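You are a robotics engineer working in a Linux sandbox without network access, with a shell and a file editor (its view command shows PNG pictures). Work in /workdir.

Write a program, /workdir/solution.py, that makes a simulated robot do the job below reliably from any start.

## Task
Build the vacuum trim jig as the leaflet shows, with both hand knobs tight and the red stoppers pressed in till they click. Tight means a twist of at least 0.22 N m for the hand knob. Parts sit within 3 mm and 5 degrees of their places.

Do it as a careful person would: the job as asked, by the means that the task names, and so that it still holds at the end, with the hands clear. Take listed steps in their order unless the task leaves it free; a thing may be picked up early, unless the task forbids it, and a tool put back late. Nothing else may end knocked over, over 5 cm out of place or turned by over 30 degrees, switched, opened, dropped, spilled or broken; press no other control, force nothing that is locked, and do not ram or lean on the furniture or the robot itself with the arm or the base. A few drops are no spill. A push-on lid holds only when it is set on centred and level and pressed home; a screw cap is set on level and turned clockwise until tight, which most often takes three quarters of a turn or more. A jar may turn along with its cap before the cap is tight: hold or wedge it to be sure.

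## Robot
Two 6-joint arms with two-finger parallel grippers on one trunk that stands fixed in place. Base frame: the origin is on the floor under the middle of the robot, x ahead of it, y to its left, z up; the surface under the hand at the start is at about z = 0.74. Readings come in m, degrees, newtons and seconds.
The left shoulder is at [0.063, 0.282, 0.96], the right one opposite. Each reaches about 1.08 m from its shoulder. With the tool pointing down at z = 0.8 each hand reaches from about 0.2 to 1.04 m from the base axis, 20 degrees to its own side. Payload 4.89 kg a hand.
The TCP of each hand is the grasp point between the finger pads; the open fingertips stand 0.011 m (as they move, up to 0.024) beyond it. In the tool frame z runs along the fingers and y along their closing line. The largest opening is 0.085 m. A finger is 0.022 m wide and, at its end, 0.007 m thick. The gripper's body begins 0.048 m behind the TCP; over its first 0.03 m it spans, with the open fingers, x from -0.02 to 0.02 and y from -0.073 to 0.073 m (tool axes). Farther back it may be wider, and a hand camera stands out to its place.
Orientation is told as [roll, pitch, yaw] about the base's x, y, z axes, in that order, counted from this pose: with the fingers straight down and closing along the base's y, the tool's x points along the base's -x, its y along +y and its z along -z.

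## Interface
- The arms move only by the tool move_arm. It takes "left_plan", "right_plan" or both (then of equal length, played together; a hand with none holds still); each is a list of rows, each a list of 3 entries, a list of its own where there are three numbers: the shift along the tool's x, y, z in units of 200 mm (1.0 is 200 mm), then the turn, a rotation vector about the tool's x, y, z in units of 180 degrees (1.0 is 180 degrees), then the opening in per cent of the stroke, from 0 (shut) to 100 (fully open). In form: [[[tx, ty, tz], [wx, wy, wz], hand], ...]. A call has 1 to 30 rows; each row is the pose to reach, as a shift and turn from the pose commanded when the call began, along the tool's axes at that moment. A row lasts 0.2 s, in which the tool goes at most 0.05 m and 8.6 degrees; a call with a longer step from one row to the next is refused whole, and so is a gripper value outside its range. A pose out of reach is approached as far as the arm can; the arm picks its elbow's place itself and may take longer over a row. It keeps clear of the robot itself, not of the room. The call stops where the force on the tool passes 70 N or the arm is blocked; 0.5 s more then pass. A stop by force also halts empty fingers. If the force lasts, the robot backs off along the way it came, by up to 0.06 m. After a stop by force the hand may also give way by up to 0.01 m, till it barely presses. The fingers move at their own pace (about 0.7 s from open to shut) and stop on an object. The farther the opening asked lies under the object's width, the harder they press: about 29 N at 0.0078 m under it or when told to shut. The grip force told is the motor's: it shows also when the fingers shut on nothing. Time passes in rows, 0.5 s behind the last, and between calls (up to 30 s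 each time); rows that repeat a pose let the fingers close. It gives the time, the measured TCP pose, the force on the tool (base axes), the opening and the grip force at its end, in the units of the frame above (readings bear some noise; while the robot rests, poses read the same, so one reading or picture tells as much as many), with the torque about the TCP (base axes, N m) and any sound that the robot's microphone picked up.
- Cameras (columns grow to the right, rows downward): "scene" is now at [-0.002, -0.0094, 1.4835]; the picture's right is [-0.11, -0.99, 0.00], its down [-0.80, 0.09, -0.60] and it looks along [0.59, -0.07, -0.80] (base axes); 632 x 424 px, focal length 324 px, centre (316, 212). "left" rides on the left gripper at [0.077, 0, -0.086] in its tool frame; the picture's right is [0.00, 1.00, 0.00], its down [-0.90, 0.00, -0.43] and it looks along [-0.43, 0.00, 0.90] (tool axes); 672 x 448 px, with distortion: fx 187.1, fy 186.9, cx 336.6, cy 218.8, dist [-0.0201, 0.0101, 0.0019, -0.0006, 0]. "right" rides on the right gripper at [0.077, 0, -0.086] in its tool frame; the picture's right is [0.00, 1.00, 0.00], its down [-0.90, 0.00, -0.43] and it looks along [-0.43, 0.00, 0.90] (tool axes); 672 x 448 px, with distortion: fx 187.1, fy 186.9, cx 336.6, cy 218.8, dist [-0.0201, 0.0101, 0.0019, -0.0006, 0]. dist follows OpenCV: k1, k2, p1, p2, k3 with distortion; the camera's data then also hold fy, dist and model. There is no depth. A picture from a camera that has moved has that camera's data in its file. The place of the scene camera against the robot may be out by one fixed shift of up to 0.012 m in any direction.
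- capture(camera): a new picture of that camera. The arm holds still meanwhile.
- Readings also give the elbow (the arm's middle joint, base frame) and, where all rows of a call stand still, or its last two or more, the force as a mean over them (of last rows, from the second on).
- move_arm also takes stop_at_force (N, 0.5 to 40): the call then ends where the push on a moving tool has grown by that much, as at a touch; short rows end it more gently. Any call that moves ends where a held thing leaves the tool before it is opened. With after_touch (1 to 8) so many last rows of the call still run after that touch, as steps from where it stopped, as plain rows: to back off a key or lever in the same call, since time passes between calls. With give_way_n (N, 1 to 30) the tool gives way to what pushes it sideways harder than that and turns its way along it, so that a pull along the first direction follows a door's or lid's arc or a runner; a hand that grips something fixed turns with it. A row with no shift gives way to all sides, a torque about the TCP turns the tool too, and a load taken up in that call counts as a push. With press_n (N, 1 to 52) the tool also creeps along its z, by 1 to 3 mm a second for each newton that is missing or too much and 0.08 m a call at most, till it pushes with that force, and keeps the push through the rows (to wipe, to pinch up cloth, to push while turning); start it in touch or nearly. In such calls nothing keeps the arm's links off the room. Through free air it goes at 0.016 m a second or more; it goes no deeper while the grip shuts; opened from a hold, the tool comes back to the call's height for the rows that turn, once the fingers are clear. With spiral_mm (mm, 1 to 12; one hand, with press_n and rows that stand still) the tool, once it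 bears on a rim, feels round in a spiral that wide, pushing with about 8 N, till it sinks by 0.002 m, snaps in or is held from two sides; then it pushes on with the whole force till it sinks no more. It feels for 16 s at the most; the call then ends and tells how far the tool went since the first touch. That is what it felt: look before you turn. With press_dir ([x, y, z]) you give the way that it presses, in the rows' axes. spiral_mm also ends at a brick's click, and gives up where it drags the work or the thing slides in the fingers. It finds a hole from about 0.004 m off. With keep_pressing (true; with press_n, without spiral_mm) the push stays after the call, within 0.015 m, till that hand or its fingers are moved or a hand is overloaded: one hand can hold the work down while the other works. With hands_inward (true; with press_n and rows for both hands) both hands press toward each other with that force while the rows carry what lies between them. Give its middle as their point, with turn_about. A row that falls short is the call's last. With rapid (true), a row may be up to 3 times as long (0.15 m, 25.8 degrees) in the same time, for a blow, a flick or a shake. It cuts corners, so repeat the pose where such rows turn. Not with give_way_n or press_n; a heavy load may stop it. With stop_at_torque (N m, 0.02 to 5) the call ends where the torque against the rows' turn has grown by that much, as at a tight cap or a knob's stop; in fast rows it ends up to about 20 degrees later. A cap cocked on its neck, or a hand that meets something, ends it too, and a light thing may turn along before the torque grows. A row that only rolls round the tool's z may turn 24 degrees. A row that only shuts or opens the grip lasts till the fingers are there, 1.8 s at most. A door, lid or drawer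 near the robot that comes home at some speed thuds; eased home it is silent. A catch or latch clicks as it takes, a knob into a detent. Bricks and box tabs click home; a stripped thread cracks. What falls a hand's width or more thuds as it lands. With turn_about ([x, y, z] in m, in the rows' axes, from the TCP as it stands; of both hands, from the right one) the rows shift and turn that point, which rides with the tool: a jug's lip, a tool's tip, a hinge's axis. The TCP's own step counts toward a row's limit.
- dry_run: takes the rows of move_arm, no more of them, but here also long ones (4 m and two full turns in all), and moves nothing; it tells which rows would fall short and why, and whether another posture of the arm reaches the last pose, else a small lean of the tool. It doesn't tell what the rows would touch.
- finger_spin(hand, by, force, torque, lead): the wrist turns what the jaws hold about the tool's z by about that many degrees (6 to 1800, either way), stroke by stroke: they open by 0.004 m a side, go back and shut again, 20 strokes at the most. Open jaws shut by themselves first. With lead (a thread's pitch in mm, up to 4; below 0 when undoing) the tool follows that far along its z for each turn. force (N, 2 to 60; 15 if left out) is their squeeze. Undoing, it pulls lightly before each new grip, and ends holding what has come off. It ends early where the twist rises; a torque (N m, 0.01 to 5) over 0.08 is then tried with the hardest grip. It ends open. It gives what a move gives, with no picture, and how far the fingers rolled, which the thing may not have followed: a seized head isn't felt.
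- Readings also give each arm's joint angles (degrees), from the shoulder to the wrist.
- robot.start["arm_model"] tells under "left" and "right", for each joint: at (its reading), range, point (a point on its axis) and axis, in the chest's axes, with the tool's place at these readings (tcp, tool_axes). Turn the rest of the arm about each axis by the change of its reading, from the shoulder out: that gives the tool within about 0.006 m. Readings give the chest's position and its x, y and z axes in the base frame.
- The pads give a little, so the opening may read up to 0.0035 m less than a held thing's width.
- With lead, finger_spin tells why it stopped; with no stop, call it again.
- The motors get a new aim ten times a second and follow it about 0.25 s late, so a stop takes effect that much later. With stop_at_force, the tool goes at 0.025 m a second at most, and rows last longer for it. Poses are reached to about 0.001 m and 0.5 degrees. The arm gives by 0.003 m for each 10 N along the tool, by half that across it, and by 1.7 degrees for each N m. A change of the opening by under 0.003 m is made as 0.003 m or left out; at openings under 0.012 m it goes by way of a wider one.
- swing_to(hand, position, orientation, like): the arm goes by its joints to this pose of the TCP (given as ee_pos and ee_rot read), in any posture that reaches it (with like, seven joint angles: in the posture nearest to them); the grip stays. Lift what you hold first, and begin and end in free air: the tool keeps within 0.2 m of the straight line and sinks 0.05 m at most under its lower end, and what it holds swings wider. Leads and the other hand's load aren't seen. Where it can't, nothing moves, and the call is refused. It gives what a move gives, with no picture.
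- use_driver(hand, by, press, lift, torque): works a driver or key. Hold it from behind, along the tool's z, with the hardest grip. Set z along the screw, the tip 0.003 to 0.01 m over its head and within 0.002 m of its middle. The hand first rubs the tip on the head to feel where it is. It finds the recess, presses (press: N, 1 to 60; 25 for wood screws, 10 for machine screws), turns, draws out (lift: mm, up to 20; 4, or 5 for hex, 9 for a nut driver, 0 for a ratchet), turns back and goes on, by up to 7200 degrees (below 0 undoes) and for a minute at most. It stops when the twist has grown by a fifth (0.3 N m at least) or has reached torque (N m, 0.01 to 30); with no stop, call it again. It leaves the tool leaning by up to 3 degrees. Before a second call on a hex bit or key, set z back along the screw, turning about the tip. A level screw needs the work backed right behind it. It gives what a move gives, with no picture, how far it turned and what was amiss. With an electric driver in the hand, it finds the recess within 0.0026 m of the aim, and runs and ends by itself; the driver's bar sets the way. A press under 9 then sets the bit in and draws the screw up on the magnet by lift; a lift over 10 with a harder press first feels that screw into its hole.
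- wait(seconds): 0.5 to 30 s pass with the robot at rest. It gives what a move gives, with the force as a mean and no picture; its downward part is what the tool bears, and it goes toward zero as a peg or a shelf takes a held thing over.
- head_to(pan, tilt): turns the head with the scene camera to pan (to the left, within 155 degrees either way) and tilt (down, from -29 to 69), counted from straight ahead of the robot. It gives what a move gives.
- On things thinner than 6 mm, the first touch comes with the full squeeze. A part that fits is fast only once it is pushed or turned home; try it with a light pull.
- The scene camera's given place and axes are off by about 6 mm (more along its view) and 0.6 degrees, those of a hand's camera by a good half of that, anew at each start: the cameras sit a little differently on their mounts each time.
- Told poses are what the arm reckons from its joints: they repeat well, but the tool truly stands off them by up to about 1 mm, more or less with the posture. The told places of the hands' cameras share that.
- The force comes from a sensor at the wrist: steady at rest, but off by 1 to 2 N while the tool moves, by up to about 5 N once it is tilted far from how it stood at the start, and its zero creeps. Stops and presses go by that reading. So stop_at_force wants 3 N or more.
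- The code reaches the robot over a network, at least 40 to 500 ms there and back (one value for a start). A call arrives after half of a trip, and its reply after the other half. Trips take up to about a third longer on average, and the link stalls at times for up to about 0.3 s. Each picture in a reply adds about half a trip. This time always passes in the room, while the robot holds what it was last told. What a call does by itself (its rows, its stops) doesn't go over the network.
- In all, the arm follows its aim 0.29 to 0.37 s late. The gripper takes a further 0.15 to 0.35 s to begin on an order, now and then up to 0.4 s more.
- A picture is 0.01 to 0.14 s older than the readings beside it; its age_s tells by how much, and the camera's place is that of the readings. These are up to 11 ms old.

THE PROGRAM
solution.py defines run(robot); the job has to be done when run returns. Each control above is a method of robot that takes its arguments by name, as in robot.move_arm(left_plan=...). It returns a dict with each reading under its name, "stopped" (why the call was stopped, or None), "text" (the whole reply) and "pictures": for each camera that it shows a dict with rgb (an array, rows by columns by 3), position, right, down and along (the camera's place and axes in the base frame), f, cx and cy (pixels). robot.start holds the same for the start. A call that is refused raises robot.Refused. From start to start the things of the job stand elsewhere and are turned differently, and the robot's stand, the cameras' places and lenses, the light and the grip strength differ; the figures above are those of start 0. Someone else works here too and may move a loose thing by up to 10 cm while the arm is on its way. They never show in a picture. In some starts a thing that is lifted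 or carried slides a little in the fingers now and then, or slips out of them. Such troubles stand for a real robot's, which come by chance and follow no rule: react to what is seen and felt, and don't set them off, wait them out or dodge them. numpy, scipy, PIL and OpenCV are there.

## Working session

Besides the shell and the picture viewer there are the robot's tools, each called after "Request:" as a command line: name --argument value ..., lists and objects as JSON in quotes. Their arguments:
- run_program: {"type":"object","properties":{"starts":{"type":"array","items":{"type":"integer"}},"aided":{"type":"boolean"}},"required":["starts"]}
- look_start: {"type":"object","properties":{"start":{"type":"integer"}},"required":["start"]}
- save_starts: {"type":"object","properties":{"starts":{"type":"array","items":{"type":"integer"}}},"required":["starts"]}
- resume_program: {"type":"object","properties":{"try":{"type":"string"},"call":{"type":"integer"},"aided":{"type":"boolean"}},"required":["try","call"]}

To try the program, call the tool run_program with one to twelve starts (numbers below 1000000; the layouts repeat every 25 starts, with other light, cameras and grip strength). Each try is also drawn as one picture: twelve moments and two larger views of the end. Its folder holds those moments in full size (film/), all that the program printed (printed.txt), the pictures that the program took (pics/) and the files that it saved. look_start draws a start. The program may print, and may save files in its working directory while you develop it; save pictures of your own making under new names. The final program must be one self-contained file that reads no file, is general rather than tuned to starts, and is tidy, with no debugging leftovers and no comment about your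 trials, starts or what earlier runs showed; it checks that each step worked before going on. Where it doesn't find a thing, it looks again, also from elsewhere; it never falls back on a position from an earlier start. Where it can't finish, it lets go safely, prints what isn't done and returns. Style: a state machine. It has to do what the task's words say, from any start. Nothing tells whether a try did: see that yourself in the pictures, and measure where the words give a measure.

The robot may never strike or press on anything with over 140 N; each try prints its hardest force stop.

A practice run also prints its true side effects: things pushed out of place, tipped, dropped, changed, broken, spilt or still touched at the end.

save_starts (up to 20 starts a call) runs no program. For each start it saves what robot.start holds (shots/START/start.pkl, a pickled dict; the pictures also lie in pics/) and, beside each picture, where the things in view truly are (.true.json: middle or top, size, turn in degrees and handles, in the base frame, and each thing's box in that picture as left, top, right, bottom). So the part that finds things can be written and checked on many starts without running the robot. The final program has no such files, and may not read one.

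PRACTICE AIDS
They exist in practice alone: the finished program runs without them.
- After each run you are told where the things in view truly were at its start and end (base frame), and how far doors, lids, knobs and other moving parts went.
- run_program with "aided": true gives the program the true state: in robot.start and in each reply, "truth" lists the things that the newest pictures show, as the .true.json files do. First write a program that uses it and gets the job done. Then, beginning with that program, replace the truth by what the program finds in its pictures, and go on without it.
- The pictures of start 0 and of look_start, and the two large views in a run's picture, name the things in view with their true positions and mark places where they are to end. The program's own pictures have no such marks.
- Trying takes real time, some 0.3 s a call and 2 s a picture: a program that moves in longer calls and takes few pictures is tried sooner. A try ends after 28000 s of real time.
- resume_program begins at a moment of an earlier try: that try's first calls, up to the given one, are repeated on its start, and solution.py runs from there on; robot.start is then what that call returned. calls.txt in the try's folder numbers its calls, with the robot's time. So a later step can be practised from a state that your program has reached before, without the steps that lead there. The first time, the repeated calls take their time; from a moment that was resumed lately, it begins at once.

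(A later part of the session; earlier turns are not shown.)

```bash
cd /workdir; cat src/f_find.py src/g_small.py
```

```text
# ---------------------------------------------------------------- finding large parts

def grid(frame, xs, ys, z):
    return apply(frame, np.stack([*np.meshgrid(xs, ys), np.full((len(ys), len(xs)), z)], -1))


class Region:
    """A rectangle of the bench, in the frame of a pose on its top."""

    def __init__(self, frame, x_range, y_range):
        self.frame, self.x_range, self.y_range = frame, x_range, y_range

    def widened(self, margin):
        return Region(self.frame, *(np.add(bounds, (-margin, margin)) for bounds in (self.x_range, self.y_range)))

    def holds(self, point):
        x, y, _ = apply(inverse(self.frame), point)
        return self.x_range[0] < x < self.x_range[1] and self.y_range[0] < y < self.y_range[1]

    def points(self, pitch, z=0.0):
        return grid(self.frame, np.arange(*self.x_range, pitch), np.arange(*self.y_range, pitch), z)


def peaks(score, count, apart):
    """Rows and columns of the highest local maxima."""
    top = (score == ndimage.maximum_filter(score, 2 * apart + 1)) & (score > 0)
    return np.argwhere(top)[np.argsort(-score[top])[:count]]


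def flat_candidates(views, kind, rest, level, region, count, others):
    """Poses where a part's face at a level over the bench shows alike in all views; rest is how it lies."""
    pitch, shape = 0.003, SHAPES[kind]
    edges, faces = apply(rest, shape.edges[:, :3]), apply(rest, shape.faces[:, :3])
    on_edge = np.abs(edges[:, 2] - level) < MM
    on_face = (np.abs(faces[:, 2] - level) < MM) & (shape.faces[:, 3:6] @ rest[2, :3] > 0.9) & shape.colours.astype(bool)
    names, counts = np.unique(shape.colours[on_face], return_counts=True)
    colour = names[counts.argmax()]
    on_face &= shape.colours == colour
    points = region.points(pitch, level)
    field, weights = np.zeros(points.shape, np.float32), np.zeros(points.shape[:2], np.float32)
    for view in views:
        steep = unit(view.eye - points)[..., 2]
        pixels = view.project(points)
        weight = view.shows(pixels) * ramp(steep, 0.3, 1) ** 2
        image = view.sample(pixels)
        field += weight[..., None] * np.dstack([edge_field(image, 0.08), likeness(colour, image) - 0.7])
        weights += weight
    field /= weights[..., None] + 0.02
    half = int(np.linalg.norm(edges[on_edge, :2], axis=1).max() / pitch) + 3
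    field = np.pad(field, ((half, half), (half, half), (0, 0)))
    best, best_yaw = np.full(weights.shape, -np.inf), np.zeros(weights.shape)
    for yaw in np.arange(0, 180, min(75 / half, 5)):
        R = turn('z', yaw)
        template = np.zeros((2 * half + 1, 2 * half + 1, 3), np.float32)
        column, row = np.rint((edges[on_edge] @ R.T)[:, :2] / pitch + half).astype(int).T
        along = (shape.edges[on_edge, 3:6] @ (R @ rest[:3, :3]).T)[:, :2]
        share = shape.edges[on_edge, 6:] / shape.edges[on_edge, 6].sum()
        np.add.at(template[..., :2], (row, column), doubled(along) * share)
        column, row = np.rint((faces[on_face] @ R.T)[:, :2] / pitch + half).astype(int).T
        np.add.at(template[..., 2], (row, column), 0.7 / on_face.sum())
        score = cv2.matchTemplate(field, cv2.GaussianBlur(template, (0, 0), 0.6), cv2.TM_CCORR)
        best_yaw[score > best] = yaw
        best = np.maximum(best, score)
    for thing in others:
        best[thing.shape.hides(apply(inverse(thing.pose), points - (level - 0.01) * UP), np.array([0, 0, 1.0]))] = -1
    return [pose(points[row, column] - level * UP, region.frame[:3, :3] @ turn('z', best_yaw[row, column])) @ rest
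            for row, column in peaks(best, count, 6)]


def nearest_views(views, thing, count):
    """The views that show most of a thing."""
    points = apply(thing.pose, thing.shape.edges[::4, :3])
    worth = [(view.sees(points) / np.linalg.norm(points - view.eye, axis=1) ** 2).sum() for view in views]
    return [views[k] for k in np.argsort(worth)[::-1][:count]]


def find_flat(views, kinds, rest, level, region, count, others):
    """Rated guesses at parts of one outline, of any of these kinds and turned either way, the best first."""
    guesses = []
    for T in flat_candidates(views, kinds[0], rest, level, region, count, others):
        first = Thing(kinds[0], T)
        mine = nearest_views(views, first, 6)
        refine(mine, [first], FLAT, (4, 2.5, 1.8), others)
        for kind in kinds:
            for flip in (0, 180):
                thing = Thing(kind, twisted(first.pose, np.r_[0, 0, 0, 0, 0, np.radians(flip)], first.middle))
                refine(mine, [thing], FLAT, (1.8, 1.4), others)
                guesses.append((Rating(mine, thing, others), thing))
    return sorted(guesses, key=lambda guess: -guess[0].evidence)


LARGE = ((['rack'], 0, 19), (['long wall'], 0, 63), (['nest'], 0, 12), (['gasket'], 14, 18), (['crown'], 0, 22),
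         (['plain wall', 'baffle', 'hose wall'], 0, 55))    # kinds of one outline, height of their foot and of their top face


def find_large(views, wanted, known, region):
    """The wanted large parts, a kind for each, as far as the views show them."""
    found = []
    for kinds, foot, level in LARGE:
        mine = [kind for kind in wanted if kind in kinds]
        places = []
        for rating, thing in find_flat(views, sorted(set(mine)), pose((0, 0, foot * MM)), level * MM, region,
                                       len(mine) + 2, known + found) if mine else ():
            if rating.borne_out:
                place = next((p for p in places if any(t.touches(thing.middle, 0.004) or gap(t.pose, thing.pose)[0] < 0.012
                                                       for _, t in p.values())), None)
                if place is None:
                    places.append(place := {})
                place.setdefault(thing.kind, (rating.evidence + 1e4, thing))
        worth = np.array([[place.get(kind, [0])[0] for kind in mine] for place in places]).reshape(len(places), len(mine))
        found += [places[row][mine[column]][1] for row, column in zip(*linear_sum_assignment(-worth)) if worth[row, column]]
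    return found


def find_leaflet(view, bench):
    """The leaflet's stand behind the base, as the pose whose page is brightest against what lies round it."""
    rim = SHAPES['leaflet'].edges[::4, :3]
    page = SHAPES['leaflet'].edges[:, :3].mean(0)
    best = bench @ pose((0, 0.3, 0))
    for step, counts in ((0.02, (14, 6, 4)), (0.008, (4, 4, 3)), (0.003, (4, 4, 3))):
        poses = np.array([best @ flat_pose(x * step, y * step, 0, yaw * step * 250)
                          for x, y, yaw in product(*(range(-n, n + 1) for n in counts))])
        inside, outside = (np.einsum('hij,nj->hni', poses[:, :3, :3], page + (1 + k * (3 * step + 0.015)) * (rim - page))
                           + poses[:, None, :3, 3] for k in (-1, 1))
        within, without = view.project(inside), view.project(outside)
        whiter = likeness('white', view.sample(within)) - likeness('white', view.sample(without))
        best = poses[(whiter * view.shows(within) * view.shows(without)).sum(1).argmax()]
    return Thing('leaflet', best)


# ---------------------------------------------------------------- finding small parts

RESTING_TILTS = {'ball': (0, 92), 'bushing': (0, 77, 180), 'stopper': (0, 69, 180), 'dowel': (0, 90),
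                 'ring': (0, 90), 'knob': (0, 102, 180)}
SMALL = tuple(RESTING_TILTS)
TWO_ENDED = ('dowel', 'ring')


def novelty(view):
    """Where a picture shows colours, or edges of many directions, that no known thing accounts for."""
    usable = view.open & (view.strange >= 0)
    field = edge_field(cv2.GaussianBlur(view.smooth, (0, 0), 0.6) / view.camera.white, 0.07)
    field *= (cv2.erode(np.uint8(usable & ~view.known_edges.any(2)), np.ones((3, 3), np.uint8)) > 0)[..., None]
    strength = cv2.GaussianBlur(np.linalg.norm(field, axis=2), (0, 0), 5)
    corners = strength - 0.8 * np.linalg.norm(cv2.GaussianBlur(field, (0, 0), 5), axis=2)
    strange = cv2.GaussianBlur(view.strange * usable, (0, 0), 5)
    return corners * (0.5 + strange) + 0.08 * strange ** 2


def loose_spots(views, known, region, count):
    """Points in space where all views agree that something unknown lies."""
    points = np.array([region.points(0.004, level) for level in (0.008, 0.02, 0.032)])
    ground = top_of([t for t in known if t.kind in ('base', 'nest')], points[0].reshape(-1, 3)) - TABLE
    points += ground.reshape(*points.shape[1:3], 1) * UP
    total, weights = np.zeros(points.shape[:3]), np.zeros(points.shape[:3])
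    for view in views:
        seen = np.linalg.norm(points - view.eye, axis=-1) < 0.33
        seen[seen] = view.sees(points[seen], known)
        column, row = np.rint(view.project(points[seen])).astype(int).T
        weight = np.linalg.norm(points[seen] - view.eye, axis=1) ** -3
        total[seen] += weight * np.log(novelty(view)[row, column] + 0.02)
        weights[seen] += weight
    score = np.exp((total + 15 * np.log(0.02)) / (weights + 15)) - 0.04
    return [points[score[:, row, column].argmax(), row, column] for row, column in peaks(score.max(0), count, 3)]


@cache
def attitudes(kind):
    """Rotations that cover all ways in which a small part can lie."""
    count, spins = (200, range(0, 180, 15)) if kind == 'knob' else (420, [0])
    return np.array([R @ turn('z', spin) for R in evenly_turned(count) for spin in spins
                     if R[2, 2] > -0.01 or kind not in TWO_ENDED])


class Patch:
    """The part of a view round a point, as a camera aimed at that point would show it, at 1 mm a pixel."""

    BODY, SHIFT = 28, 22

    def __init__(self, view, centre, others):
        self.sight = centre - view.eye
        self.distance = np.linalg.norm(self.sight)
        self.axes = aligning(UP, unit(self.sight))
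        self.zoom = view.focal[0] / self.distance * MM / 3
        steps = np.arange(-self.BODY - self.SHIFT, self.BODY + self.SHIFT + 1) * MM
        points = grid(pose(centre, self.axes), steps, steps, 0)
        pixels = view.project(points)
        self.image, self.strange = view.sample(pixels), np.maximum(read(view.strange, pixels), 0)
        self.shine = read(view.shine, pixels)
        known = read(view.known_edges, pixels, cv2.INTER_NEAREST)
        fresh = ramp((known * unit(read(edge_field(view.smooth, 1), pixels))).sum(-1), 0.85, 0.4)
        self.edges = edge_field(self.image, 0.04) * fresh[..., None]
        nearer = points + (view.eye - points) * 0.02 / self.distance
        self.seen = view.sees(nearer.reshape(-1, 3), [t for t in others if t.kind in SMALL or t.middle[2] > centre[2]])
        self.seen = self.seen.reshape(points.shape[:2])

    def amount(self, colour):
        """The area in square mm that has this colour, near the middle."""
        core = slice(self.SHIFT + 10, -self.SHIFT - 10)
        return (likeness(colour, self.image) * self.strange * self.seen)[core, core].sum()

    def cells(self, offsets):
        local = offsets @ self.axes
        xy = local[..., :2] * self.distance / (self.distance + local[..., 2:])
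        column, row = np.moveaxis(np.clip(np.rint(xy / MM), -self.BODY, self.BODY).astype(int) + self.BODY, -1, 0)
        return row * (2 * self.BODY + 1) + column

    def scores(self, shape, rotations, offsets):
        """The evidence for a shape in each of the rotations, with its middle at each of the offsets."""
        side = 2 * self.BODY + 1
        colours = sorted(set(shape.colours) - {None})
        layers = np.dstack([self.edges, np.ones(self.seen.shape), self.shine]
                           + [worth_of(c, self.image, self.strange) for c in colours]) * self.seen[..., None]
        layers = cv2.GaussianBlur(np.float32(layers), (0, 0), 0.8)
        windows = np.lib.stride_tricks.sliding_window_view(layers, (side, side), (0, 1))[::2, ::2]
        eyes = shape.middle - self.sight @ rotations
        points, along, length = shape.outline(eyes)
        along = (along @ rotations.transpose(0, 2, 1) @ self.axes)[..., :2]
        length = length * np.linalg.norm(along, axis=-1) / MM * self.zoom
        edge_cells = self.cells((points - shape.middle) @ rotations.transpose(0, 2, 1))
        face_cells = self.cells((shape.faces[:, :3] - shape.middle) @ rotations.transpose(0, 2, 1))
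        face_layer = 4 + np.array([colours.index(c) if c else 0 for c in shape.colours])
        direction, areas = doubled(along), shape.showing(eyes) / MM ** 2 * self.zoom ** 2
        values = np.c_[length * direction[..., 0], length * direction[..., 1], -0.2 * length,
                       GLOSS * shape.gleam(eyes, rotations[:, 2], areas), areas]
        cells = np.c_[edge_cells, edge_cells + side ** 2, edge_cells + 2 * side ** 2,
                      face_cells + 3 * side ** 2, face_cells + face_layer * side ** 2]
        used = values != 0
        templates = sparse.csr_matrix((np.float32(values[used]), cells[used], np.r_[0, np.cumsum(used.sum(1))]),
                                      (len(rotations), layers.shape[2] * side ** 2))
        scores = templates @ np.ascontiguousarray(windows.reshape(len(windows) ** 2, -1).T)
        shifts = np.clip(np.rint((offsets @ self.axes)[:, :2] / MM / 2 + self.SHIFT / 2), 0, self.SHIFT).astype(int)
        return scores[:, shifts[:, 1] * (self.SHIFT + 1) + shifts[:, 0]]


def views_of(views, point, count, others):
    """The nearest views that see a point, from sides as different as may be."""
    around = point + np.r_[np.eye(3), -np.eye(3)[:2]] * 0.008
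    worth = {view: view.sees(around, others).mean() ** 2 / np.linalg.norm(point - view.eye) ** 2 for view in views}
    chosen = []
    while len(chosen) < count and worth and max(worth.values()) > 0:
        best = max(worth, key=worth.get)
        chosen.append(best)
        worth = {view: value * ramp(angle_between(view.eye - point, best.eye - point), -5, 25)
                 for view, value in worth.items() if view is not best}
    return chosen


def top_of(things, points):
    """The height of the highest of the things, or of the bench, at these points."""
    top = np.full(len(points), TABLE)
    for thing in things:
        near = np.flatnonzero(np.linalg.norm((points - thing.middle)[:, :2], axis=1) < thing.shape.radius)
        back = inverse(thing.pose)
        above = apply(back, np.c_[points[near, :2], np.full(len(near), 2.0)])
        for solid in thing.shape.solids if len(near) else ():
            enter, leave = crossing(solid, above, -back[:3, 2])
            top[near] = np.maximum(top[near], np.where(enter < leave, 2.0003 - enter, 0))
    return top


def unlikeliness(thing, others):
    """What speaks against a pose of a small part: that it floats, or sinks into something, or is a rare one."""
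    tilt = angle_between(thing.pose[:3, 2], UP)
    if thing.corners[:, 2].max() < top_of(others, thing.middle[None])[0] + 0.006:
        return np.inf
    room = clearance(thing.shape.hull, thing.pose[None], others).min() / MM
    sunk = (TABLE - thing.corners[:, 2].min()) / MM if tilt < 3 else -room
    rare = 8 * (3 < tilt < 177) + 14 * (thing.kind == 'ring' and 20 < tilt < 160) + 20 * (thing.kind == 'ball' and tilt > 110)
    return rare + 4 * max(room - 1.2, 0) + 4 * max(sunk - 2, 0)


class Guess:
    """A small part at a pose, with what the pictures and its support say for it."""

    def __init__(self, views, thing, others):
        self.thing, self.rating = thing, Rating(views, thing, others)
        self.worth = self.rating.evidence - unlikeliness(thing, others)


def rest_on(thing, others):
    """Lets a part down onto what is just under it, or lifts it out of that; tells whether there is such a thing."""
    lifts = np.arange(-4, 4.1, 0.25) * MM
    free = clearance(thing.shape.hull, np.array([shifted(thing.pose, z * UP) for z in lifts]), others).min(0) > -1e-4
    if free[0] or not free[-1]:
        return False
    thing.pose = shifted(thing.pose, lifts[free][0] * UP)
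    return True


def settled(views, thing, others):
    """Refines a small part; where it lies about as such parts come to rest, it is taken to lie just so."""
    refine(views, [thing], FREE, NEAR, others)
    if thing.kind in TWO_ENDED and thing.pose[2, 2] < 0:
        thing.pose = thing.pose @ pose(2 * thing.shape.middle, turn('x', 180))
    R = thing.pose[:3, :3]
    bearing = np.degrees(np.arctan2(R[1, 2], R[0, 2])) + 90
    if thing.kind != 'knob':
        thing.pose[:3, :3] = turn('z', bearing) @ turn('x', angle_between(R[:, 2], UP))
    free = Guess(views, thing, others)
    for tilt in RESTING_TILTS[thing.kind]:
        rest = turn('z', bearing if 0 < tilt < 180 else yaw_of(R)) @ turn('x', tilt)
        off = min(gap(pose(R=R), pose(R=rest @ turn('z', spin)))[1] for spin in (0, 180))
        if (off if thing.kind == 'knob' else angle_between(R[:, 2], rest[:, 2])) < (30 if tilt % 180 == 0 else 12):
            resting = Thing(thing.kind, pose(thing.middle - rest @ thing.shape.middle, rest))
            refine(views, [resting], spread(0.005, (0.001, 0.001, 10)), NEAR, others)
            if rest_on(resting, others):
                refine(views, [resting], spread((0.005, 0.005, 0.0004), (0.001, 0.001, 10)), NEAR[1:], others)
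            guess = Guess(views, resting, others)
            if guess.worth > free.worth - 0.04 * free.rating.length:
                return guess
    return free


def identify(views, spot, kinds, others):
    """Guesses at the small part near a spot: the best for each of the kinds that its colour allows."""
    views = views_of(views, spot, 4, others)
    patches = [Patch(view, spot, others) for view in views]
    if len(patches) < 2:
        return []
    steps = np.arange(-14, 15, 2) * MM
    offsets = np.array(list(product(steps, steps, np.arange(-26, 15, 2) * MM)))
    ground = top_of(others, grid(pose(spot), 2 * steps, 2 * steps, 0).reshape(-1, 3)).max()
    guesses = []
    for kind in kinds:
        shape, rotations = SHAPES[kind], attitudes(kind)
        colour, least = {'stopper': ('red', 50), 'bushing': ('brass', 80), 'knob': ('black', 120)}.get(kind, ('grey', 25))
        if np.mean([patch.amount(colour) for patch in patches]) < least:
            continue
        scores = np.concatenate([sum(patch.scores(shape, rotations[k:k + 420], offsets) for patch in patches)
                                 for k in range(0, len(rotations), 420)])
        foot = (rotations[:, 2] @ (shape.corners - shape.middle).T).min(1)[:, None] + spot[2] + offsets[:, 2]
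        scores[(foot < TABLE - 0.003) | (foot > ground + 0.004)] = -np.inf
        best, place = scores.max(1), scores.argmax(1)
        tilts = np.degrees(np.arccos(rotations[:, 2, 2]))
        bands = [np.flatnonzero((tilts >= low) & (tilts < high)) for low, high in pairwise((0, 1, 58, 95, 135, 181))]
        starts = [band[best[band].argmax()] for band in bands if len(band)]
        tries = [settled(views, Thing(kind, pose(spot + offsets[place[k]] - rotations[k] @ shape.middle, rotations[k])),
                         others) for k in starts if best[k] > max(0.5 * best.max(), 0)]
        guesses += sorted(tries, key=lambda guess: -guess.worth)[:1]
    return guesses


def find_small(views, wanted, known, region):
    """The wanted small parts, a kind for each, as far as the views show them."""
    found, wanted = [], list(wanted)

    def accept(guesses, least):
        for guess in sorted(guesses, key=lambda guess: -guess.worth):
            thing = guess.thing
            if (guess.worth > least and thing.kind in wanted and region.widened(0.012).holds(thing.middle)
                    and not any(t.touches(thing.middle, 0.003) for t in found)):
                found.append(thing)
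                wanted.remove(thing.kind)

    for least in (24, 10):
        if wanted:
            fresh, guesses = [view.discounting(known + found) for view in views], []
            for spot in loose_spots(fresh, known + found, region, len(wanted) + 5):
                if wanted and not any(thing.touches(spot, 0.004) for thing in found):
                    guesses += identify(fresh, spot, sorted(set(wanted)), known + found)
                    accept(guesses, 70 if {'bushing', 'knob', 'ring', 'stopper'} & set(wanted) else 35)
            accept(guesses, least)
    return found


def has_gone(views, thing, others):
    """Whether the views show that a thing is no longer at its place; one that was only nudged is followed."""
    views = views_of(views, thing.middle, 3, others) if thing.kind in SMALL else nearest_views(views, thing, 3)
    if not views:
        return False
    nudged = Thing(thing.kind, thing.pose)
    refine(views, [nudged], NUDGED, NEAR, others)
    rating = Rating(views, nudged, others)
    if rating.length > 20 and rating.edges > 0.55:
        thing.pose = nudged.pose
    return rating.length > 20 and (rating.edges < 0.38 or rating.colour < 0.35)
```

```bash
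cd /workdir; cat src/h_plan.py
```

```text
# ---------------------------------------------------------------- how to hold and move a part

LEAST_GAP, WIDEST_GAP = 0.003, 0.007    # between an open finger and the part
KNOB_SWING = 0.056                      # the opening at which the fingers swing round a knob's bar
ROUND = ('ball', 'bushing', 'stopper', 'ring', 'dowel')
HALF_TURN = ('knob', 'baffle', 'plain wall', 'gasket', 'crown')


def faces(width, half, low, high, turns=(0,), places=(0,), frame=np.eye(4)):
    """Opposite faces that the fingers can take, square to y (mm): their length, bottom and top, and places on them."""
    return width, half, low, high, places, [frame @ pose(R=turn('z', degrees)) for degrees in turns]


def toppled_faces(width, thickness, half, frame, places):
    """The top and bottom faces of a slab, for taking it from either side once it has toppled."""
    return [faces(width, half, -thickness / 2, thickness / 2, (0, 180), places,
                  frame @ pose((0, 0, width / 2 * MM), turn('x', side))) for side in (-90, 90)]


TOPPLED_WALL = toppled_faces(55, 15, 48, pose(R=turn('z', 90)), (-28, -14, 0, 14, 28))
GRIP_FACES = {
    'ball': [faces(16, 0, 14, 24)],
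    'bushing': [faces(24, 0, 15.5, 24)],
    'stopper': [faces(18, 0, 9, 21)],
    'ring': [faces(22, 0, 0, 10)],
    'dowel': [faces(10, 0, 13, 34)],
    'knob': [faces(12, 18, 17, 30, places=(-12, 0, 12)), faces(44, 3, 14, 30, [90]),
             faces(30, 6, -5, 5, [0, 180], frame=pose((0, 0, 0.015), turn('x', 90)))],
    'long wall': [faces(16, 110, 33, 63, [0, 180], range(-80, 81, 20)),
                  *toppled_faces(63, 16, 110, np.eye(4), (-50, -25, 25, 50))],
    'hose wall': [faces(15, 48, 30, 55, [90, 270], (-28, -22, 0, 22, 28)), *TOPPLED_WALL],
    'baffle': [faces(15, 48, 37, 55, [90], (-14, 0, 14)), *TOPPLED_WALL],
    'plain wall': [faces(15, 48, 30, 55, [90], (-28, -22, 0, 22, 28)), *TOPPLED_WALL],
    'gasket': [faces(16, 66, 0, 4, [0, 180], (-51, -38, -24, 0, 24, 38, 51), pose((0, 0.052, 0)))],
    'nest': [faces(42, 38, 12, 28, [0, 180])],
    'crown': [faces(42, 38, 0, 22), faces(42, 38, 0, 22, frame=pose((0, 0, 0.022), turn('x', 180))),
              *toppled_faces(22, 42, 38, np.eye(4), [0])],
}


def symmetric(kind, T, any_turn=False):
    """All poses in which a part lies just as it does at this one."""
    turns = range(0, 360, 15 if kind in ROUND or any_turn else 180 if kind in HALF_TURN else 360)
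    poses = [T @ pose(R=turn('z', degrees)) for degrees in turns]
    if kind in TWO_ENDED:
        poses += [S @ pose(2 * SHAPES[kind].middle, turn('x', 180)) for S in poses]
    return np.array(poses)


class Grasps:
    """Ways to hold a part at one width, or up to leeway under it: poses of the tool on the part, and how poor each is."""

    def __init__(self, kind, width, tools, costs, leeway=0.004):
        self.width, self.leeway = width, leeway
        self.hull, self.wanted = hand_hull(width + 0.001, width + 2 * LEAST_GAP)
        keep = (SHAPES[kind].hull.distance(self.hull, tools) >= self.wanted).all(0)
        self.tools, self.cost = tools[keep], costs[keep]


def pad_depth(points, width):
    """How far points, given in the tool's frame, lie within the outline of the pads."""
    beyond = points[:, 2] - fingertip(width)
    return np.minimum(0.011 - np.abs(points[:, 0]), np.minimum(-beyond, beyond + 0.036))


@cache
def face_grasps(kind):
    """All grasps that lay the pads flat on faces of a part."""
    groups = []
    for width, half, low, high, places, frames in GRIP_FACES[kind]:
        face = np.array([(u, 0, z) for u in np.arange(-half, half + 1, 2) for z in np.arange(low + 0.5, high)]) * MM
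        tilts = range(-165, 181, 15) if kind in SMALL else range(-50, 51, 5 if kind == 'gasket' else 10)
        depths = range(5) if kind == 'gasket' else range(-6 if kind == 'dowel' else 0, 17, 2)
        tools = np.array([pose((place * MM, 0, (low + high) / 2 * MM), turn('y', tilt) @ FINGERS_DOWN)
                          @ pose((aside * MM, 0, depth * MM - fingertip(width * MM)))
                          for tilt, place, aside, depth
                          in product(tilts, places, range(-9, 10, 3) if half < 10 else [0], depths)])
        weights = np.array([ramp(pad_depth(apply(back, face), width * MM), 0, 0.003) for back in inverse(tools)])
        share = weights.sum(1) / weights.sum(1).max()
        lever = weights @ face[:, 0] / (weights.sum(1) + 1e-9)
        costs, firm = 4 * (1 - share) ** 2 + (lever / 0.04) ** 2, share > (0.12 if kind == 'dowel' else 0.3)
        costs += 20 * np.maximum(0.3 - share, 0)
        groups.append(Grasps(kind, width * MM, np.concatenate([frame @ tools[firm] for frame in frames]),
                             np.tile(costs[firm], len(frames))))
    return groups


def pinches(thing):
    """Grasps from above on whatever of a part lies opposite, for parts whose faces the fingers can't get at."""
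    points, found = apply(thing.pose, thing.shape.faces[:, :3]), {}
    for bearing, lean, aside, depth in product(range(0, 360, 15), (-30, -15, 0, 15, 30), (-6, 0, 6), range(-3, 10, 3)):
        tool = pose(thing.middle, turn('z', bearing) @ turn('y', lean) @ FINGERS_DOWN) @ pose((aside * MM, 0, (depth - 24) * MM))
        local = apply(inverse(tool), points)
        local = local[pad_depth(local, 0.02) > 0]
        if len(local) > 10:
            ends = [local[side * local[:, 1] > (side * local[:, 1]).max() - 0.001].mean(0) for side in (-1, 1)]
            slant, span = angle_between(ends[1] - ends[0], (0, 1, 0)), np.ptp(local[:, 1])
            if slant < 38 and span > 0.008 and pad_depth(np.array(ends), 0.02).min() > 0.002:
                width = np.ceil(span / 0.003) * 0.003
                tool = tool @ pose((0, np.mean(ends, 0)[1], 0.024 - fingertip(width)))
                off = np.linalg.norm(np.cross(apply(inverse(tool), thing.middle) - ends[0], unit(ends[1] - ends[0])))
                found.setdefault(width, []).append((inverse(thing.pose) @ tool, (slant / 12) ** 2 + (off / 0.008) ** 2))
    return [Grasps(thing.kind, width, *map(np.array, zip(*ways)), 0.012) for width, ways in found.items()]


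def backed_off(tool, distance):
    """The tool drawn back as nearly straight up as the planes of its pads allow."""
    return shifted(tool, distance * unit(UP - tool[2, 1] * tool[:3, 1]))


def hand_room(arm, hull, wanted, tools, obstacles):
    """The room that hand and wrist have to spare at each of the tool's poses."""
    room = (clearance(hull, tools, obstacles) - wanted).min(0)
    for joints in arm.kinematics.wrist_joints(arm.kinematics.stance(tools)):
        poses = np.tile(np.eye(4), (len(tools), 1, 1))
        poses[:, :3, 3] = joints
        room = np.minimum(room, clearance(WRIST_HOUSING, poses, obstacles)[0])
    return room


def strain(arm, grasps, tools, obstacles, lift):
    """How awkward each of the tool's poses is for an arm; infinite where it can't be taken, or lifted from there."""
    stance = arm.kinematics.stance(tools)
    slack = np.minimum(arm.kinematics.slack(stance), arm.kinematics.slack(stance + (0, 0, lift, 0, 0, 0)))
    tilt = np.degrees(np.arccos(np.clip(-tools[:, 2, 2], -1, 1)))
    usable = (slack > 0) & (tools[:, 2, 3] + fingertip(grasps.width) * tools[:, 2, 2] - 0.011 * np.abs(tools[:, 2, 0]) > TABLE)
    room = np.zeros(len(tools))
    room[usable] = hand_room(arm, grasps.hull, grasps.wanted, tools[usable], obstacles)
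    cost = ((tilt / 42) ** 2 + 10 * tools[:, 2, 1] ** 2 + (stance[:, 5] / 165) ** 6 + 0.1 * (stance[:, 5] / 90) ** 2
            + ramp(slack, 0.015, 0) + 1.5 * ramp(room, 0.005, 0.0008) ** 3)
    for T in arm.shunned:
        alike = (np.abs(tools[:, :3, 1] @ T[:3, 1]) > 0.9) & (tools[:, :3, 2] @ T[:3, 2] > 0.97)
        cost += 3 * alike * ramp(np.linalg.norm(tools[:, :3, 3] - T[:3, 3], axis=1), 0.02, 0)
    return np.where(room > 0.0008, cost, np.inf)


def stroke_strain(arm, grasps, tools, axis, obstacles):
    """How awkward it is to screw a knob down by half turns that begin at each of the tool's poses."""
    wide = copy(grasps)
    wide.hull, wide.wanted = hand_hull(grasps.width, KNOB_SWING)
    cost = (np.degrees(np.arccos(np.clip(-tools[:, 2, 2], -1, 1))) / 12) ** 2
    cost[(arm.kinematics.stance(tools)[:, 5] < 14) | (np.abs(tools[:, 2, 1]) > 0.01) | (grasps.width > 0.02)] = np.inf
    for degrees in range(0, 181, 20):
        usable = np.isfinite(cost)
        turned = turned_about(np.eye(4), axis, -degrees) @ tools[usable]
        cost[usable] += strain(arm, wide, turned, obstacles, 0.007) / 10
    return cost


class Stop:
    """A place where a part is taken up or set down: for each arm and grasp, its best pose there and the cost."""

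    def __init__(self, groups, poses, extras, arms, obstacles, screwed=False):
        self.ways = [(arm, grasps, k) for arm in arms for grasps in groups for k in range(len(grasps.tools))]
        costs = []
        for arm, grasps in product(arms, groups):
            upward = np.einsum('pi,gij->jpg', poses[:, 2, :3], grasps.tools[:, :3, :3])
            row, column = np.nonzero((upward[2] < -0.44) & (np.abs(upward[1]) < 0.76))
            costs.append(np.full(upward.shape[1:], np.inf))
            tools = poses[row] @ grasps.tools[column]
            cost = strain(arm, grasps, tools, obstacles, 0.025 if screwed else 0.05) + grasps.cost[column] / 2
            for stud in np.unique(poses[:, :3, 3], axis=0) if screwed else ():
                mine = np.isfinite(cost) & (poses[row, :3, 3] == stud).all(1)
                cost[mine] += stroke_strain(arm, grasps, tools[mine], stud, obstacles)
            costs[-1][row, column] = cost
        costs = np.concatenate(costs, 1) + np.reshape(extras, (-1, 1))
        self.poses, self.best, self.cost = poses, costs.argmin(0), costs.min(0)


class Transfer:
    """The best way to take a part from one stop to another in one grasp."""

    def __init__(self, source, target):
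        costs = source.cost + target.cost
        k = costs.argmin()
        self.cost = costs[k]
        self.arm, self.grasps, row = source.ways[k]
        self.grasp = self.grasps.tools[row]
        self.start, self.end, self.choice = source.poses[source.best[k]], target.poses[target.best[k]], target.best[k]


def resting_poses(kind, toppled):
    """The poses in which a part lies still over the origin, and how unsafe each is; a toppled slab may stand on end."""
    poses, risks, shape = [], [], SHAPES[kind]
    across = 'y' if kind in ('long wall', 'crown') else 'x'
    for tilt in RESTING_TILTS.get(kind, (0, 90, -90)) if toppled and kind not in ('gasket', 'nest') else (0,):
        for yaw in range(0, 360 if tilt % 180 or kind not in HALF_TURN else 180, 360 if kind in ROUND and not tilt % 180 else 30):
            R = turn('z', yaw) @ turn(across, tilt)
            poses.append(pose(-R @ shape.middle * (1, 1, 0) - (shape.corners @ R[2]).min() * UP, R))
            risks.append({'ball': 2, 'dowel': 1, 'gasket': 6}.get(kind, 0) if tilt == 0 else 3 * (kind not in SMALL))
    return poses, risks


def room_for(kind, poses, obstacles):
    """How far a part is from the obstacles at each of the poses."""
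    return np.min([thing.shape.hull.distance(SHAPES[kind].hull, inverse(thing.pose) @ poses).min(0) for thing in obstacles], 0)


def free_spots(kind, region, obstacles, arms, count):
    """Places on the bench with much room for a part, far enough apart and in easy reach."""
    points = region.points(0.02).reshape(-1, 3)
    probe = Hull([np.array([[0, 0, 0.004], [0, 0, 0.05]])], SIDES)
    room = np.min([thing.shape.hull.distance(probe, inverse(thing.pose) @ np.array([pose(p) for p in points]))[0]
                   for thing in obstacles], axis=0)
    far = np.array([np.linalg.norm((points - arm.kinematics.shoulder)[:, :2], axis=1) for arm in arms])
    spots = []
    for distance in (*far, far.max(0)) * count:
        worth = np.minimum(room, SHAPES[kind].radius + 0.06) - 0.25 * np.maximum(distance - 0.62, 0)
        spots.append(points[worth.argmax()])
        room = np.where(np.linalg.norm(points - spots[-1], axis=1) < 0.07, 0, room)
    return spots


def resting_places(kind, origin, region, obstacles, arms):
    """Poses in which a part, taken up at origin, can lie on the bench with room round it, and how unsafe each is."""
    for spot in free_spots(kind, region, obstacles, arms, 2):
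        for T, risk in zip(*resting_poses(kind, origin[2, 2] < 0.9)):
            T = shifted(T, spot)
            if room_for(kind, T[None], obstacles)[0] > 0.012:
                yield T, risk


def relay_transfer(kind, source, target, arms, obstacles, region):
    """The first leg of the best way to the target on which the part is set down and taken anew, and its whole cost."""
    arrivals, departures = [], []
    for T, risk in resting_places(kind, source.poses[0], region, obstacles, arms):
        departures.append(Stop(face_grasps(kind), symmetric(kind, T), 1 + risk, arms, obstacles))
        arrivals.append(departures[-1])
        if kind == 'gasket' or kind in ROUND and abs(T[2, 2]) < 0.9:
            level = pose(T[:3, 3] * (1, 1, 0) + (TABLE + 0.018) * UP, turn('z', yaw_of(T)) @ turn('x', 90))
            poses = np.r_[symmetric(kind, T), symmetric(kind, shifted(T, 0.008 * UP) if kind == 'gasket' else level)]
            arrivals[-1] = Stop(face_grasps(kind), poses, np.repeat([1, 3], len(poses) // 2), arms, obstacles)
    onward = np.array([(stop.cost + target.cost).min() for stop in departures])
    between = np.array([[(a.cost + b.cost).min() for b in arrivals] for a in departures])
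    for _ in range(2 if arrivals else 0):
        onward = np.minimum(onward, (between + onward).min(1))
    legs = [(Transfer(source, stop), rest) for stop, rest in zip(arrivals, onward)]
    return min(((leg, leg.cost + rest) for leg, rest in legs), key=lambda way: way[1], default=(None, np.inf))


def pinch_transfer(thing, arms, obstacles, region):
    """The best way to pinch a part as it lies and to put it down, lying just so, where there is room."""
    groups, foot = pinches(thing), thing.corners[:, 2].min()
    centred = shifted(thing.pose, (0.002 - foot) * UP - thing.middle * (1, 1, 0))
    poses = [flat_pose(*spot, yaw) @ centred for spot in free_spots(thing.kind, region, obstacles, arms, 1)
             for yaw in range(0, 360, 45)]
    stops = [Stop(groups, np.array(options), 0, arms, obstacles) for options in ([thing.pose], poses) if groups]
    return Transfer(*stops) if stops else None


def way_down(arm, grasps, origin, obstacles, region):
    """The best pose at which to let go of the part in a hand, as it is held now."""
    kind, held = arm.load.kind, copy(grasps)
    held.tools, held.cost = inverse(arm.hold)[None], np.zeros(1)
    places = list(resting_places(kind, origin, region, obstacles, [arm])) + [(origin, 4)]
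    options = [(shifted(S, drop * UP), risk + 400 * drop) for T, risk in places for S in symmetric(kind, T)
               for drop in (0, 0.004, 0.01, 0.025)]
    poses, risks = map(np.array, zip(*options))
    stop = Stop([held], poses, risks, [arm], obstacles)
    return poses[stop.best[0]] if np.isfinite(stop.cost[0]) else shifted(origin, 0.02 * UP)


def press_pose(arm, stopper, obstacles):
    """The tool's pose at which the shut fingertips stand on a stopper: upright if they can, or else by an edge."""
    tools = np.array([pose(0.0215 * UP, turn('y', tilt) @ FINGERS_DOWN) @ pose((0.011 * np.sign(tilt), 0, -fingertip(0)))
                      for tilt in (0, -10, 10, -20, 20, -30, 30)])
    poses = symmetric('stopper', stopper.pose)
    turns = [gap(T @ tools[0], arm.aim)[1] / 200 for T in poses]
    stop = Stop([Grasps('stopper', 0, tools, np.zeros(len(tools)))], poses, turns, [arm], obstacles)
    way = Transfer(stop, stop)
    if not np.isfinite(way.cost):
        raise Upset('the hand finds no way to press a stopper')
    return way.start @ way.grasp


def shift_into_reach(base, home, tools, arms, obstacles):
    """The shortest free shift of the base that lets an arm take each of the tool's poses, which go along with it.

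    The base stays within 46 mm of its home.
    """
    steps = np.arange(-46, 47) * MM
    shifts = grid(np.eye(4), steps, steps, 0).reshape(-1, 3)
    shifts = shifts[np.argsort(np.linalg.norm(shifts, axis=1))]
    shifts = shifts[np.linalg.norm(base.pose[:3, 3] + shifts - home, axis=1) < 0.046]
    moved = np.array([pose(shift) for shift in shifts])[:, None] @ tools
    slack = np.max([arm.kinematics.slack(arm.kinematics.stance(moved)) for arm in arms], 0)
    for shift in shifts[slack.min(1) > 0.003]:
        room = room_for('base', np.array([shifted(base.pose, share * shift) for share in np.linspace(0, 1, 6)]), obstacles)
        if room.min() >= min(room[0], 0.004):
            return shift
    return np.zeros(3)
```

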